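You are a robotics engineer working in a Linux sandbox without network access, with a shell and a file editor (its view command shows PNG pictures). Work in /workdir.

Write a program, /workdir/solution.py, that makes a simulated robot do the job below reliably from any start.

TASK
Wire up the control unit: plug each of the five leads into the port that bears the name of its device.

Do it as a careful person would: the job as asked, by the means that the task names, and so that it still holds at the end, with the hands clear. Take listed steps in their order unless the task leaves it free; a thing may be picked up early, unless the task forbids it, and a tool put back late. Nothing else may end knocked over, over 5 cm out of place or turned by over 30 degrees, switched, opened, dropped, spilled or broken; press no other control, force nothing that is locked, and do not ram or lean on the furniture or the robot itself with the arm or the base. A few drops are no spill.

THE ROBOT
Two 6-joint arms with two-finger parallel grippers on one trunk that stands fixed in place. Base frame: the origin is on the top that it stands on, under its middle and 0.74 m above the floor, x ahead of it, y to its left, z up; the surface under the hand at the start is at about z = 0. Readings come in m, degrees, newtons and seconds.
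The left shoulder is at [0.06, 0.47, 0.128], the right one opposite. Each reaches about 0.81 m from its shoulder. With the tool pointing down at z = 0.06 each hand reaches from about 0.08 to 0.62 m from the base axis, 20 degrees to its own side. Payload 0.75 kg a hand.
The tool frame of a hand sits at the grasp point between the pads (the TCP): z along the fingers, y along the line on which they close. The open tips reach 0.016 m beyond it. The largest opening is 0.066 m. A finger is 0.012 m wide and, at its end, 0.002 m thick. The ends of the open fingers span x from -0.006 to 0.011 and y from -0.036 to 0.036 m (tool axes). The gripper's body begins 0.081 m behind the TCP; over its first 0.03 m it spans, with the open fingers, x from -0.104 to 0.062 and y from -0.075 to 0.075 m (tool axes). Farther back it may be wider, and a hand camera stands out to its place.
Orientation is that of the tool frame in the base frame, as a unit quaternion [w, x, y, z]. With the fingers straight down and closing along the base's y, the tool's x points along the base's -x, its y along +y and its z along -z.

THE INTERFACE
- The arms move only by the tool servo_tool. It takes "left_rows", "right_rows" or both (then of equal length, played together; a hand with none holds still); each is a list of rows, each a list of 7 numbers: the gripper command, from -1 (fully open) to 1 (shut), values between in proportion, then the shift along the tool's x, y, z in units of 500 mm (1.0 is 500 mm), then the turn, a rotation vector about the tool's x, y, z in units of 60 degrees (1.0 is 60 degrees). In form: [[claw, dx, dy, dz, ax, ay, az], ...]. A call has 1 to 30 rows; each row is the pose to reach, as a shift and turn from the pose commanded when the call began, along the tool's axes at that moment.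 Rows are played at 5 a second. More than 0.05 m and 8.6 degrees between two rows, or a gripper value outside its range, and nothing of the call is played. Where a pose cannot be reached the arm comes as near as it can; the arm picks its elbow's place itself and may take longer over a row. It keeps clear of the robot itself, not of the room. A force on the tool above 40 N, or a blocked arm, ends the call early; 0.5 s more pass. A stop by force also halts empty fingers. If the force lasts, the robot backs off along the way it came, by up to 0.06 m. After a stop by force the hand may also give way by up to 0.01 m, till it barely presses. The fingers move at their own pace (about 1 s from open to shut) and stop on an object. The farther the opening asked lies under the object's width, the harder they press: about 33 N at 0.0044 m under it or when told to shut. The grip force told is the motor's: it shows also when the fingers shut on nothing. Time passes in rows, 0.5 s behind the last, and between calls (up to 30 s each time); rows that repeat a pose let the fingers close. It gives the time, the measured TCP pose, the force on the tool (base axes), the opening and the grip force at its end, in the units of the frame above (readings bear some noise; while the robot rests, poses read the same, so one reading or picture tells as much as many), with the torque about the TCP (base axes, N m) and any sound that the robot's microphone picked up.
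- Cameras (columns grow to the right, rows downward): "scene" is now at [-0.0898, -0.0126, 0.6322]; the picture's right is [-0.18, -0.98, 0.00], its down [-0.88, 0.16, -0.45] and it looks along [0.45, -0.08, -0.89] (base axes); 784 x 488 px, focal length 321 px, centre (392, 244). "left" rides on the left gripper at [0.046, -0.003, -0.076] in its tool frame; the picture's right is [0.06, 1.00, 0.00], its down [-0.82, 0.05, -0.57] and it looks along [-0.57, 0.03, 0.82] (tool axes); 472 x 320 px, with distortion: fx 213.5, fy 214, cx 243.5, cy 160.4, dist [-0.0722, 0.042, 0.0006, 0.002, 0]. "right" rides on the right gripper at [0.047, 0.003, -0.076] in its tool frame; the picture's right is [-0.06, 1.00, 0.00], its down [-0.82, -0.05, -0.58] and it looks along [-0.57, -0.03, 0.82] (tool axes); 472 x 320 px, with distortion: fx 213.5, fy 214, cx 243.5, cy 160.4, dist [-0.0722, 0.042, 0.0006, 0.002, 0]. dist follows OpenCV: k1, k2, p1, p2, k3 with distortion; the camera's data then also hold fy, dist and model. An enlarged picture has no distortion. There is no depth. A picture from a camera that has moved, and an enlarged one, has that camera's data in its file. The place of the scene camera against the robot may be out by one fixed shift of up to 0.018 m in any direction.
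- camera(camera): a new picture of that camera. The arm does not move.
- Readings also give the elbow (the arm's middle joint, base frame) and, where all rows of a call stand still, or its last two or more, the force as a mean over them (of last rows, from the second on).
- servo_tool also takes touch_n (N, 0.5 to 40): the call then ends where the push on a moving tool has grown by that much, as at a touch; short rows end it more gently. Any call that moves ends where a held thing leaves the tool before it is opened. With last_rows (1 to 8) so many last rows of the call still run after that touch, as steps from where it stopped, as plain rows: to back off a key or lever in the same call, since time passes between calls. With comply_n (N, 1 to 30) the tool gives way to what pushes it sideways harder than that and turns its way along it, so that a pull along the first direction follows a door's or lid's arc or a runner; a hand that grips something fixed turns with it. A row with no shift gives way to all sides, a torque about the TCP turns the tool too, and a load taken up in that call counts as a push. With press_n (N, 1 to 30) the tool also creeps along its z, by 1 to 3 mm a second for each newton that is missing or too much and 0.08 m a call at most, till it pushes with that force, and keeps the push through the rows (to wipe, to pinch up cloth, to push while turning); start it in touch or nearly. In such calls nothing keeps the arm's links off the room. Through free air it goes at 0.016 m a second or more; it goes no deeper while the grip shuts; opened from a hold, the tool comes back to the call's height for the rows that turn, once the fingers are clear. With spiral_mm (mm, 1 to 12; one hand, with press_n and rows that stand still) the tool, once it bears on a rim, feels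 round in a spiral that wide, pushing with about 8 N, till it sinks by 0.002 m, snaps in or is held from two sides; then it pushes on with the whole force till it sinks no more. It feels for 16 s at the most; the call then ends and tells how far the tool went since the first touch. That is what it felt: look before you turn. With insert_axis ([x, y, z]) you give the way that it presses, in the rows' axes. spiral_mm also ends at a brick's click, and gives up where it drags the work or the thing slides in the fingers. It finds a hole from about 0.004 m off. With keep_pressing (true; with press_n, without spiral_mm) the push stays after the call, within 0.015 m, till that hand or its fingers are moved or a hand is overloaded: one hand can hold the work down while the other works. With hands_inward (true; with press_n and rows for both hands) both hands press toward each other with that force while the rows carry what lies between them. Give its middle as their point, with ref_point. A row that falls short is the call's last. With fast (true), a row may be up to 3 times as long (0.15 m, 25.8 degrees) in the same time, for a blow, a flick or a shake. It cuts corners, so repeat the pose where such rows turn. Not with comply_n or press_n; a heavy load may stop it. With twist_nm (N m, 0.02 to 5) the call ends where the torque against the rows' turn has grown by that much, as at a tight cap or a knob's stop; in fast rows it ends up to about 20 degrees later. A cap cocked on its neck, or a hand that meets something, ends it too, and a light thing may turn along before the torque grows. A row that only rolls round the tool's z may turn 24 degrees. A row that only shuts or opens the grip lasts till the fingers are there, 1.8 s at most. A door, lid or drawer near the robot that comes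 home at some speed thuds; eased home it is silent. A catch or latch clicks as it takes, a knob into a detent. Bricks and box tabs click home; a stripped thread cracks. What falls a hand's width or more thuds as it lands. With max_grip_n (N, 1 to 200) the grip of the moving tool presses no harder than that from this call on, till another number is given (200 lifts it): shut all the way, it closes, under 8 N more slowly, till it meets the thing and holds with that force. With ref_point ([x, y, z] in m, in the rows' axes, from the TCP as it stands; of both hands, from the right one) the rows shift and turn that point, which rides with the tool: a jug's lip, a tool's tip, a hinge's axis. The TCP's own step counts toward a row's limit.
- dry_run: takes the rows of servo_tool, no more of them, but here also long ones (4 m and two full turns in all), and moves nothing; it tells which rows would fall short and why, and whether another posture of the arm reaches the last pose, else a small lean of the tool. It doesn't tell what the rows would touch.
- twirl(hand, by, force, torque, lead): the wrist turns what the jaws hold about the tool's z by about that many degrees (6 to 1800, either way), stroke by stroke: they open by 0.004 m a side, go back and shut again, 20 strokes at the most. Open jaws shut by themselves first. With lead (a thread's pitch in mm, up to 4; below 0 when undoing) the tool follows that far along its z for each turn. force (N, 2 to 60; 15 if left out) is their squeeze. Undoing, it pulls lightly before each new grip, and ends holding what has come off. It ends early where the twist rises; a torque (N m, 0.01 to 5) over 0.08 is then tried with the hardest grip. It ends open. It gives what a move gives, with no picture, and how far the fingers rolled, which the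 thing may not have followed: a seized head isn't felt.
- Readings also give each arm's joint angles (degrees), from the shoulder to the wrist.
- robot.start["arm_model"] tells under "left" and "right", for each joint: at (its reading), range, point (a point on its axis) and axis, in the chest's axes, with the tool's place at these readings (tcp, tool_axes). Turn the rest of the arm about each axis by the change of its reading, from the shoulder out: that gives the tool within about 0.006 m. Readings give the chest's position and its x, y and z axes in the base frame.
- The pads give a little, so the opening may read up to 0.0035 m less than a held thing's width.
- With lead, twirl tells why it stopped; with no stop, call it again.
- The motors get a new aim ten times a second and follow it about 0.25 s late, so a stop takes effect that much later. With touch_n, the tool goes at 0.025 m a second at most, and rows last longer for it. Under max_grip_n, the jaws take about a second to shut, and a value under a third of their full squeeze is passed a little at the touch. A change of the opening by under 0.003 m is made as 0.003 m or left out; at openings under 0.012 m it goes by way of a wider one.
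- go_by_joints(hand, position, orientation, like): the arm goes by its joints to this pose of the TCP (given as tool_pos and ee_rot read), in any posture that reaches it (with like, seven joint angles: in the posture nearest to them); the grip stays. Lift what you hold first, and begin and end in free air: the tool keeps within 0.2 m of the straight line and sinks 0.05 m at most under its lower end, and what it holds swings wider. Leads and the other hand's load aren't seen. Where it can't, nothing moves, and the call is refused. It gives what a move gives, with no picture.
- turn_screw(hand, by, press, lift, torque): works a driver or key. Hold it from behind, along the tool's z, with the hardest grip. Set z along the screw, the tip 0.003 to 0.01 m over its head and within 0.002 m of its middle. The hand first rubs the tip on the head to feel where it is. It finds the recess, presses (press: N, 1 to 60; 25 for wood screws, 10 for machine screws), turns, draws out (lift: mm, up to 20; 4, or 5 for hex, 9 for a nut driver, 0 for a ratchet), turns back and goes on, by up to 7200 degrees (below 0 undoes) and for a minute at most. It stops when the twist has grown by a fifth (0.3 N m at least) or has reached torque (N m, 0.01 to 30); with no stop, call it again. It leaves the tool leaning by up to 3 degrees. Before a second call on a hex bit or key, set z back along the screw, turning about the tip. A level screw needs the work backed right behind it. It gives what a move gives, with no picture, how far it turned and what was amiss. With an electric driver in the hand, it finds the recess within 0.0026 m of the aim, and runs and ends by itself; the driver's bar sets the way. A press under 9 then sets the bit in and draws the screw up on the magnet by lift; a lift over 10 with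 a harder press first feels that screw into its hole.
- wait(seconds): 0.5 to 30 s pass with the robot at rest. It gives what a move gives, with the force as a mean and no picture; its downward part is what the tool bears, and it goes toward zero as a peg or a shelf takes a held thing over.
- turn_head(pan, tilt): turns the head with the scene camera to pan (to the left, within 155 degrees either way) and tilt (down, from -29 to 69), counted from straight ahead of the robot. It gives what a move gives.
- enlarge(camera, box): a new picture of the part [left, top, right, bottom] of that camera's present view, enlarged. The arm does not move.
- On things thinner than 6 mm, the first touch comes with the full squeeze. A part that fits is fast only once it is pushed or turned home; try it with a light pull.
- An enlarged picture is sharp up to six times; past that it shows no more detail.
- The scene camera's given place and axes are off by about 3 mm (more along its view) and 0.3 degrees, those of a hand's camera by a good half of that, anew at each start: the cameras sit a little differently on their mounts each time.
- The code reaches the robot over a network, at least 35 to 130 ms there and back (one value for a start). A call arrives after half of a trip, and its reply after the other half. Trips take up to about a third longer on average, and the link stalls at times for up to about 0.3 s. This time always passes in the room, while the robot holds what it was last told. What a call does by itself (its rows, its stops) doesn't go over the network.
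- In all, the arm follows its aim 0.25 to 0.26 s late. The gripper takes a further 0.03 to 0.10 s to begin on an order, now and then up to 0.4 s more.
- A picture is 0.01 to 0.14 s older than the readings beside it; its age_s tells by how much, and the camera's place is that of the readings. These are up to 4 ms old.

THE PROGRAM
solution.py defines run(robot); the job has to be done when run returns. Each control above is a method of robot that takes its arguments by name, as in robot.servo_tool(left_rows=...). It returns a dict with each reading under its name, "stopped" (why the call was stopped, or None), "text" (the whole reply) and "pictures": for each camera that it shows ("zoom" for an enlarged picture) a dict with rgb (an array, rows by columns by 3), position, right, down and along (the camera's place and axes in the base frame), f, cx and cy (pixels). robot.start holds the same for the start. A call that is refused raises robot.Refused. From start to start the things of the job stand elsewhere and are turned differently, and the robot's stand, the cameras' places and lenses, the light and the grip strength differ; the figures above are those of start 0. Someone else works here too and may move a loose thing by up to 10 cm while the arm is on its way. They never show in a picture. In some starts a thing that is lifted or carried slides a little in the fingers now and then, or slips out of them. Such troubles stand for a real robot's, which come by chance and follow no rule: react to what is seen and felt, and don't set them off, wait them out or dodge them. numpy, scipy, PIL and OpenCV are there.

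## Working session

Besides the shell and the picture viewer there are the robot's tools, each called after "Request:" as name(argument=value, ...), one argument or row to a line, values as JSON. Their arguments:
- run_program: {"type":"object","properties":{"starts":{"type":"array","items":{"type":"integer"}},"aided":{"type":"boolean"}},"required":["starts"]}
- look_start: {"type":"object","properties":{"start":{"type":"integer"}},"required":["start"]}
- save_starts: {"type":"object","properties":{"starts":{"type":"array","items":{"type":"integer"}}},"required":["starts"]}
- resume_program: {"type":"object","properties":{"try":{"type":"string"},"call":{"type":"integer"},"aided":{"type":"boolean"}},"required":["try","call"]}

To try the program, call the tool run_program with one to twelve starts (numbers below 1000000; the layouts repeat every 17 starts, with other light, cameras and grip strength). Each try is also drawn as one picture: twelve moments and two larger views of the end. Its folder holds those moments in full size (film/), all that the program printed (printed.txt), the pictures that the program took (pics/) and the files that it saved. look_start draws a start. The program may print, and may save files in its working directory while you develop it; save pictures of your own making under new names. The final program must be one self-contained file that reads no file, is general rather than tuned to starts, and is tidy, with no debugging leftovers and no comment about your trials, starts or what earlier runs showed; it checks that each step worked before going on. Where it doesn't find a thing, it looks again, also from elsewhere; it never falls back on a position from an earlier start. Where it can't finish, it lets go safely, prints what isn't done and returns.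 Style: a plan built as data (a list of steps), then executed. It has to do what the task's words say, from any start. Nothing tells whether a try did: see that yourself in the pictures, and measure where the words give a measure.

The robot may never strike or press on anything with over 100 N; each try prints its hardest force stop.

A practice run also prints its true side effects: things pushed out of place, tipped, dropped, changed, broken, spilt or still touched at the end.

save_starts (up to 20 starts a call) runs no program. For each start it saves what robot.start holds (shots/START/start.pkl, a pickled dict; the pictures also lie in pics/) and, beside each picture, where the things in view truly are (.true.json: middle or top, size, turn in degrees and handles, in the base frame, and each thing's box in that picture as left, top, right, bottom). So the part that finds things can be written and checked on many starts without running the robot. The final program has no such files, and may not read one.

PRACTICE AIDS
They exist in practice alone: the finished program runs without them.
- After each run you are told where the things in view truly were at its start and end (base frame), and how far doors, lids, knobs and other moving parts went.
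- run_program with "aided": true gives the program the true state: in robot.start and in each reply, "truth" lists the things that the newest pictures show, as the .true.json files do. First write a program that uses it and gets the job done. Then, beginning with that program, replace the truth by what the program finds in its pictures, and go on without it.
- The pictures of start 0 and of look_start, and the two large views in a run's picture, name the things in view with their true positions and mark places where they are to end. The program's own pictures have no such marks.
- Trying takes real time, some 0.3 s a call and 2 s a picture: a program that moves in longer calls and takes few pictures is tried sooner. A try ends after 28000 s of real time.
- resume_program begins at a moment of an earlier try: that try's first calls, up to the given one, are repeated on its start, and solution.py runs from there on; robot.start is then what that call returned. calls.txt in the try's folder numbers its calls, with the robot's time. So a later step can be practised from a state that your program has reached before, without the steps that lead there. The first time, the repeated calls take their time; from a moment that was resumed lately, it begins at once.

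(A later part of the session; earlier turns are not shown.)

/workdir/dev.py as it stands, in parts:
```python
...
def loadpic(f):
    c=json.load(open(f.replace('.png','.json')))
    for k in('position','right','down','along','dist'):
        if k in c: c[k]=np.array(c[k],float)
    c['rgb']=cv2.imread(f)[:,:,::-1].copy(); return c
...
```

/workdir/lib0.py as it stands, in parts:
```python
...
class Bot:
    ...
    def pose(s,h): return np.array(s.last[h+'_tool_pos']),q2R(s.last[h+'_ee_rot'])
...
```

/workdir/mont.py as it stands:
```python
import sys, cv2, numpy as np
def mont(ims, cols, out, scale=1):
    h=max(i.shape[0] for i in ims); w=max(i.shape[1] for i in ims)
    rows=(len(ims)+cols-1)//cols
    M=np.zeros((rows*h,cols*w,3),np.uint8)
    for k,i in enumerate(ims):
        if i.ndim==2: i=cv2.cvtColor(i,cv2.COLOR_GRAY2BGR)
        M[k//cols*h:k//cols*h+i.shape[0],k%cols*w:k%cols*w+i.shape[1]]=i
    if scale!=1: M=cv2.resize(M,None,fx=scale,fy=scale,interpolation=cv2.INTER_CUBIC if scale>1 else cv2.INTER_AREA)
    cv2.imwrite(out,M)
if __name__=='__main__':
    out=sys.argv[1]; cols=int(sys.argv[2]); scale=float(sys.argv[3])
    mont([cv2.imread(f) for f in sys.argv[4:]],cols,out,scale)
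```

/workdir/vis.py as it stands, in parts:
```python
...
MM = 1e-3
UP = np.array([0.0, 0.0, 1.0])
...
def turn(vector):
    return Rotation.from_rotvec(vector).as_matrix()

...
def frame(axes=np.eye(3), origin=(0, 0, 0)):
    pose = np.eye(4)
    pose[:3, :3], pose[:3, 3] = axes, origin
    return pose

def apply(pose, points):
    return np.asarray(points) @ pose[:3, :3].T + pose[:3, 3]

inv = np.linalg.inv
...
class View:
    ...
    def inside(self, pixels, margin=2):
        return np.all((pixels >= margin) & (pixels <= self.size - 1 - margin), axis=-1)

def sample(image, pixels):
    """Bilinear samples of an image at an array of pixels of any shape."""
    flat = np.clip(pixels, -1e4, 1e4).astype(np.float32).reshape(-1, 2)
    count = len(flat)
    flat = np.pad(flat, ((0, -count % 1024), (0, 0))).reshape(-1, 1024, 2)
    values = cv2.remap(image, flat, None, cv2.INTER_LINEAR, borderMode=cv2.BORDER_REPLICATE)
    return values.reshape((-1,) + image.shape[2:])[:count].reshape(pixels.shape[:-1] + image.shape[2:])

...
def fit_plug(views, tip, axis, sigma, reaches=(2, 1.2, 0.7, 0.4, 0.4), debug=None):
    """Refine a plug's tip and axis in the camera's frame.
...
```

View /workdir/view/a.png

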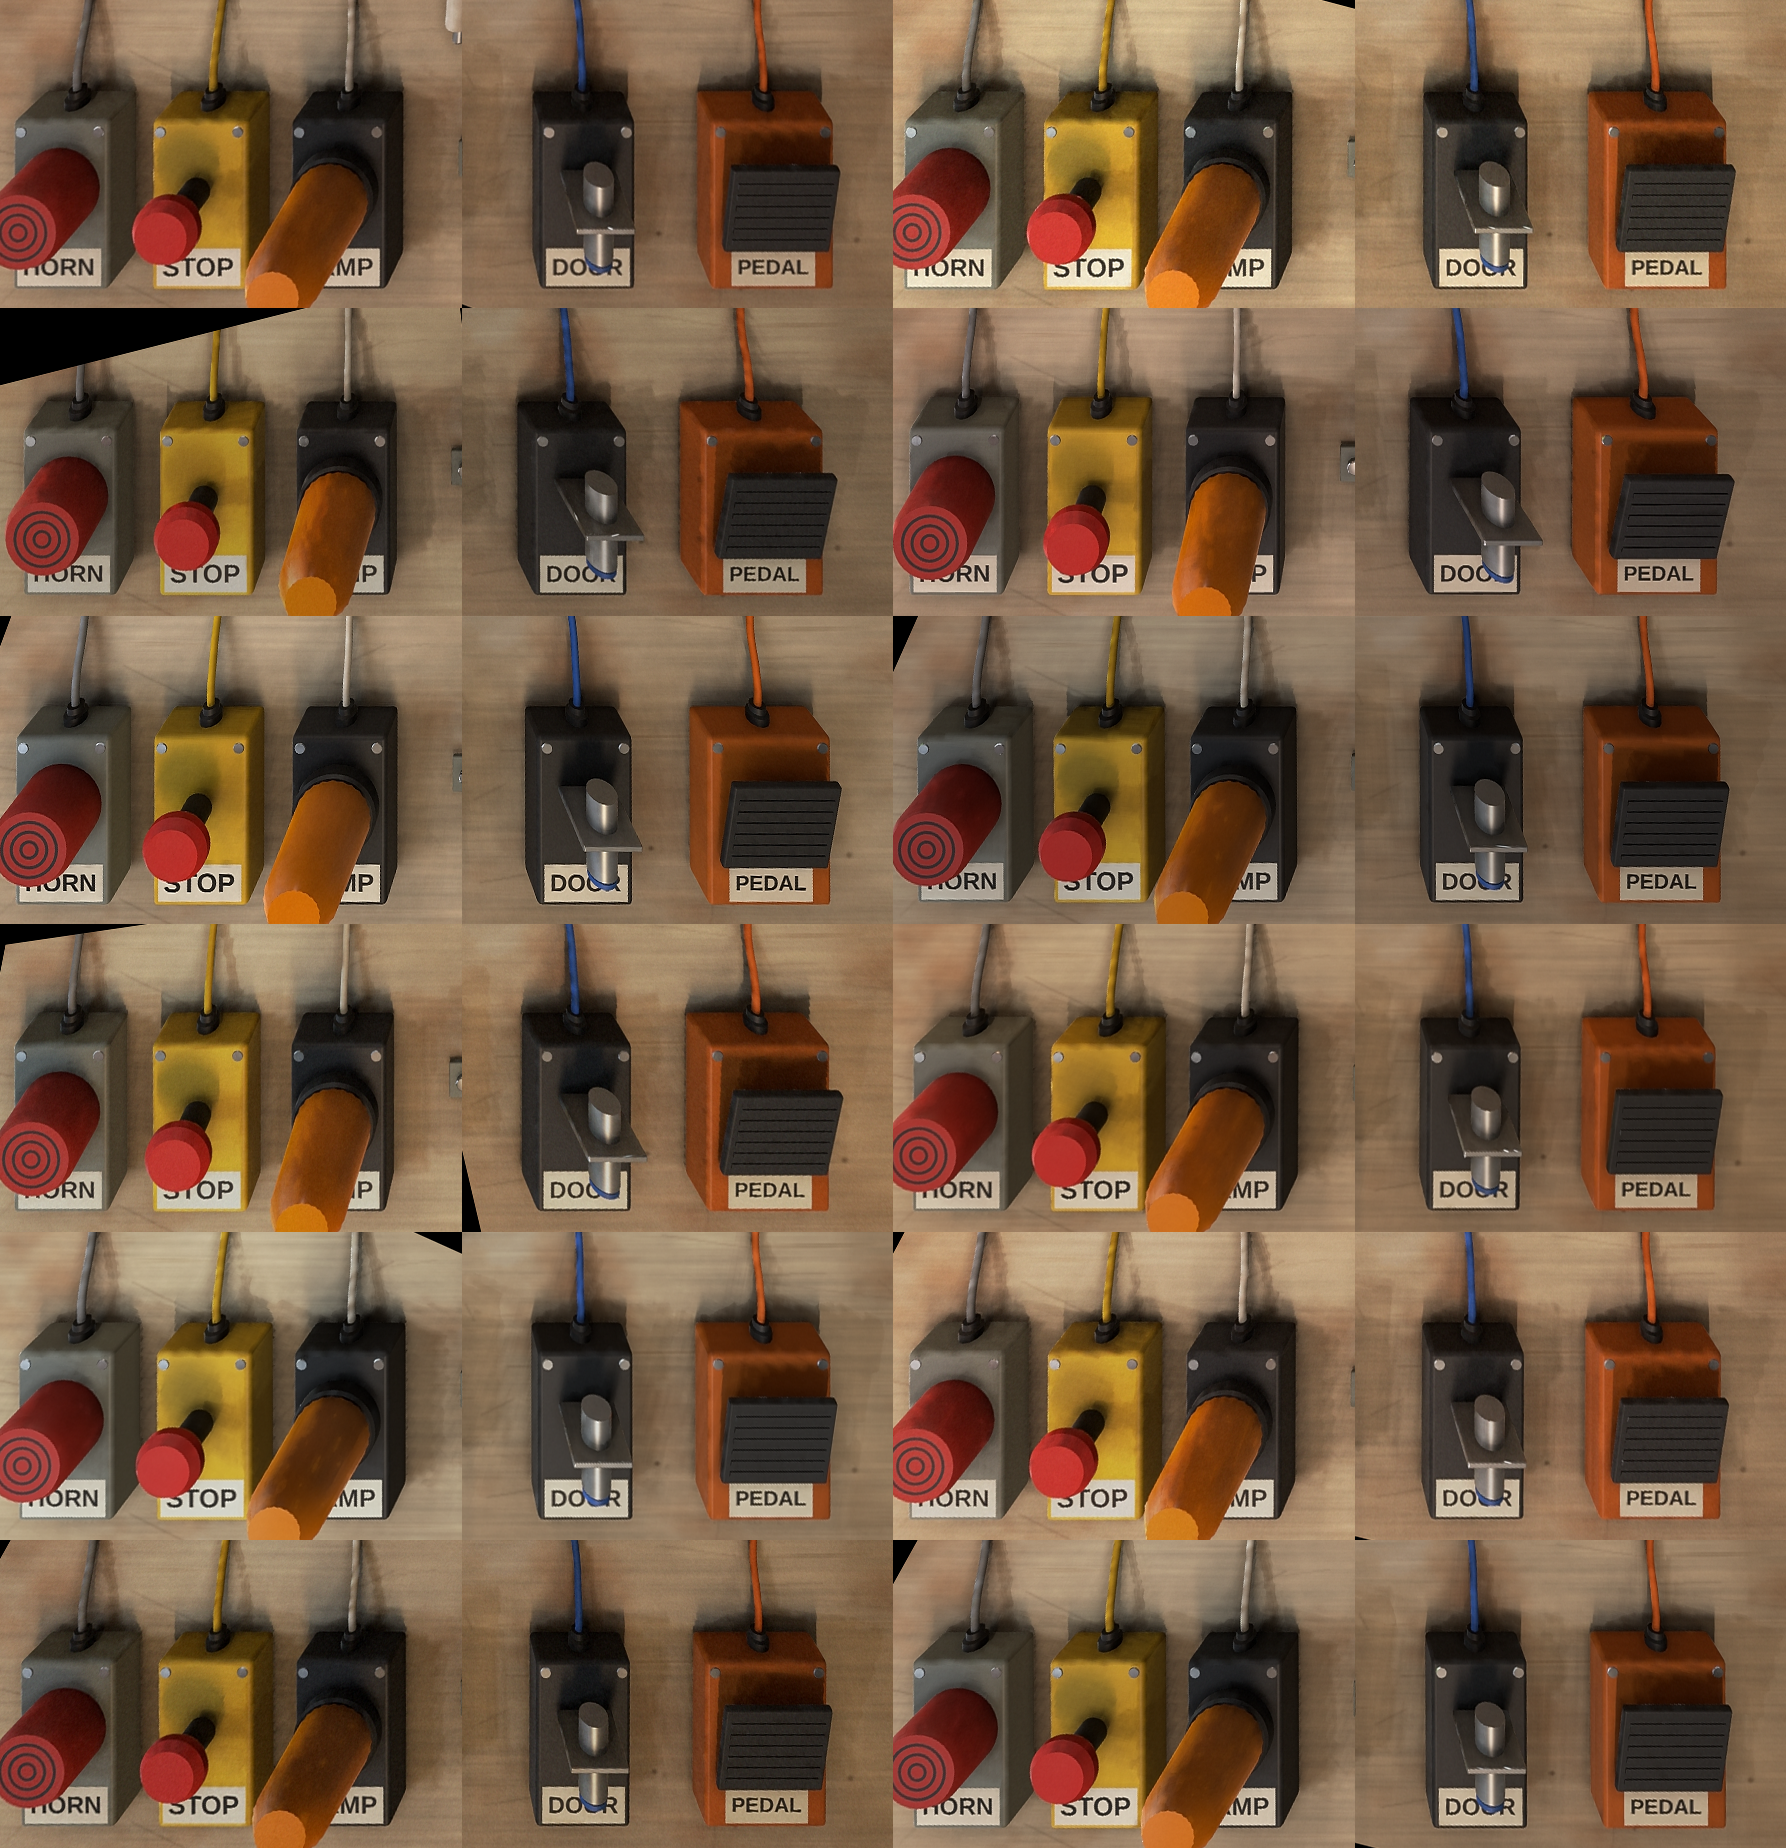

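```bash
cd /workdir && cat > t9.py <<'E'
from dev import *
from vis import *
from mont import mont
import time
from scipy import ndimage
def top_view(view, plane, xs, ys, image=None):
    """The picture as seen square-on to a plane (a frame in the base frame); rows follow ys, columns xs."""
    grid = np.stack(np.broadcast_arrays(xs[None, :], ys[:, None], 0.0), -1)
    points = apply(inv(view.pose) @ plane, grid)
    pixels = view.pixels(points)
    image = view.log if image is None else image
    blur = 0.4 * abs(xs[1] - xs[0]) * view.f / np.median(abs(points[..., 2]))
    if blur > 0.5:
        image = cv2.GaussianBlur(image, (0, 0), blur)
    return sample(image, pixels), view.inside(pixels, 0) & (points[..., 2] > 0.02)

def plug_cues(box):
    """How much a place looks like a plug; box(s0, s1, y0, y1) is the mean colour of a part, in mm from the tip."""
    def differ(a, b):
        d = a - b
        return np.sqrt(d.mean(-1) ** 2 + 3 * d.var(-1))
    boot, barrel = box(49, 55, -2, 2), box(3, 8, -3, 3)
    cues=[]
    for k in (-1,1):
        cues.append(differ(box(16, 38, 5*k, 8*k), box(16, 38, 11*k, 14*k)))
        cues.append(differ(box(14, 19, 4*k, 8*k), box(2, 7, 6*k, 9*k)))
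        cues.append(0.25*(box(49, 55, 7*k, 10*k)-boot).mean(-1))
        cues.append(differ(barrel, box(3, 8, 6*k, 9*k)))
    cues.append(0.3*differ(box(34, 42, -4, 4), boot))
    cues=np.maximum(np.array(cues),0.01)
    score=np.exp(np.mean(np.log(cues/(cues+0.2)),0))
    return score/(1+2*differ(box(16,26,-7,7),box(28,38,-7,7)))

def spot_plugs(view, plane, half, count=12):
    radius=int(np.hypot(*half)/MM)+1
    xs=np.arange(-radius,radius+1)*MM
    image,valid=top_view(view,plane,xs,xs)
    valid&=(abs(xs)<half[0])[None]&(abs(xs)<half[1])[:,None]
    best=np.zeros(valid.shape,np.float32); heading=np.zeros_like(best); n=len(xs)
    for deg in range(0,360,10):
        M=cv2.getRotationMatrix2D((radius,radius),deg,1)
        sums=cv2.integral(cv2.copyMakeBorder(cv2.warpAffine(image,M,(n,n)),40,40,40,40,cv2.BORDER_REPLICATE),sdepth=cv2.CV_32F)
        def box(s0,s1,y0,y1):
            x0,x1=40+28-s1,40+28-s0+1; y0,y1=40+min(y0,y1),40+max(y0,y1)+1
            return (sums[y1:y1+n:2,x1:x1+n:2]-sums[y0:y0+n:2,x1:x1+n:2]-sums[y1:y1+n:2,x0:x0+n:2]+sums[y0:y0+n:2,x0:x0+n:2])/((x1-x0)*(y1-y0))
        s=cv2.warpAffine(plug_cues(box).astype(np.float32),M/2,(n,n),flags=cv2.INTER_LINEAR|cv2.WARP_INVERSE_MAP)
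        heading[s>best]=deg; best=np.maximum(best,s)
    best*=valid
    rows,cols=np.nonzero((best==ndimage.maximum_filter(best,21))&(best>0.1))
    order=np.argsort(-best[rows,cols])[:count]
    return [(best[r,c],plane@frame(turn(np.radians(heading[r,c])*UP),[xs[c],xs[r],0])) for r,c in zip(rows[order],cols[order])]
if __name__=='__main__':
  U=pickle.load(open('units.pkl','rb')); ims=[]
  for s in range(17,29):
    f=sorted(glob.glob(f'runs/007_start{s}/pics/*zoom.png')); o,a,sp=U[s]; T=pickle.load(open(f'runs/007_start{s}/truth.pkl','rb'))['truth']
    v=View(loadpic(f[1])); P=frame(turn(a*UP),o*[1,1,0])@frame(origin=[-0.15,0,0.0095]); t0=time.time()
    C=spot_plugs(v,P,(0.11,0.24),8); out=[]
    for sc,p in C:
        pc=inv(v.pose)@p; tip,ax,q=fit_plug([v],apply(pc,[0.028,0,0]),pc[:3,0],np.array([.004,.004,.0005,.1,.02]),(3,2,1.5,1))
        c=apply(v.pose,tip-0.028*ax); d=v.pose[:3,:3]@ax
        n=min((k for k in T if 'plug' in k),key=lambda k:np.linalg.norm(T[k]['centre']-c)); e=(c-T[n]['centre'])[:2]*1000
        out.append('%s %.2f %.2f (%.0f %.0f %.0f)'%(n[0],sc,q,*e,np.degrees(np.arctan2(d[1],d[0]))-T[n]['yaw']+90) if np.linalg.norm(e)<27 else '-- %.2f %.2f'%(sc,q))
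    print(s,'%.1fs'%(time.time()-t0),' | '.join(out))
E
python3 t9.py
```

```text
17 3.1s o 0.58 0.97 (9 -8 0) | b 0.56 0.90 (10 -7 -0) | y 0.54 0.82 (10 -9 -180) | w 0.50 0.45 (9 -5 0) | g 0.50 0.94 (9 -9 -0) | -- 0.46 0.31 | -- 0.46 0.32 | -- 0.46 0.26
18 3.0s y 0.56 0.77 (1 11 -7) | b 0.56 0.86 (0 14 1) | o 0.54 0.55 (1 14 -9) | w 0.53 0.44 (-2 15 10) | g 0.52 0.86 (-1 13 -0) | -- 0.50 0.50 | -- 0.49 0.34 | -- 0.47 0.24
19 3.0s b 0.58 0.98 (-11 -3 1) | y 0.57 0.94 (-11 -3 -0) | o 0.55 0.67 (-10 -2 9) | -- 0.51 0.34 | w 0.51 0.38 (-11 3 1) | g 0.50 0.42 (-12 0 7) | -- 0.48 0.32 | -- 0.47 0.48
20 2.9s y 0.56 0.91 (8 12 0) | b 0.55 0.92 (8 13 -0) | -- 0.53 0.26 | o 0.52 0.95 (8 12 -0) | w 0.50 0.89 (8 11 0) | -- 0.50 0.30 | -- 0.49 0.50 | -- 0.48 0.45
21 2.6s b 0.58 1.00 (-6 -1 1) | y 0.58 0.99 (-5 -3 0) | o 0.56 0.97 (-6 -2 1) | w 0.53 0.84 (-5 -4 0) | g 0.50 0.92 (-6 -3 0) | -- 0.45 0.28 | -- 0.45 0.23 | -- 0.45 0.26
22 2.8s b 0.56 0.91 (6 -5 -0) | y 0.55 0.95 (4 -6 -1) | o 0.55 0.91 (5 -5 0) | w 0.53 0.39 (3 -1 11) | -- 0.51 0.32 | -- 0.50 0.47 | -- 0.47 0.28 | g 0.46 0.33 (3 -1 1)
23 2.7s y 0.54 0.93 (2 -15 0) | b 0.53 0.94 (2 -14 0) | w 0.53 0.83 (3 -16 -1) | o 0.52 0.94 (2 -14 0) | g 0.50 0.61 (3 -15 -7) | -- 0.49 0.41 | -- 0.48 0.42 | -- 0.46 0.43
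24 2.6s b 0.59 0.92 (9 1 -0) | y 0.58 0.94 (9 1 -1) | o 0.56 0.41 (6 24 42) | o 0.54 0.72 (7 1 -176) | w 0.54 0.51 (7 7 -0) | -- 0.51 0.30 | -- 0.50 0.43 | g 0.49 0.95 (9 1 -0)
25 2.9s b 0.57 0.88 (-7 13 0) | y 0.57 0.73 (-6 13 -174) | w 0.54 0.60 (3 14 1) | o 0.52 0.59 (-7 12 -168) | -- 0.50 0.28 | -- 0.47 0.44 | -- 0.47 0.47 | -- 0.46 0.40
26 3.2s o 0.57 0.97 (11 -5 -0) | b 0.56 0.98 (10 -5 -0) | w 0.54 0.82 (11 -6 -179) | y 0.54 0.94 (11 -6 -0) | -- 0.51 0.39 | -- 0.50 0.49 | -- 0.48 0.58 | g 0.47 0.95 (11 -5 0)
27 2.7s b 0.58 0.95 (-1 11 0) | o 0.56 0.93 (-1 12 -0) | y 0.54 0.99 (-2 10 0) | -- 0.52 0.68 | w 0.52 0.48 (-3 18 5) | -- 0.50 0.32 | -- 0.50 0.44 | g 0.50 0.91 (-1 11 -0)
28 2.7s y 0.55 0.72 (9 -9 -179) | w 0.54 0.53 (17 -9 0) | b 0.53 0.55 (12 -8 -5) | o 0.53 0.64 (8 -9 -175) | g 0.51 0.33 (4 13 39) | -- 0.49 0.32 | -- 0.48 0.45 | -- 0.48 0.43
```

```bash
cd /workdir && python3 - <<'E'
from t9 import *
U=pickle.load(open('units.pkl','rb')); ims=[]
for s in (17,18,22,25,27,28):
    f=sorted(glob.glob(f'runs/007_start{s}/pics/*zoom.png')); ims.append(cv2.imread(f[1]))
mont(ims,2,'view/a.png',1.2)
E
```

```text
(no output)
```

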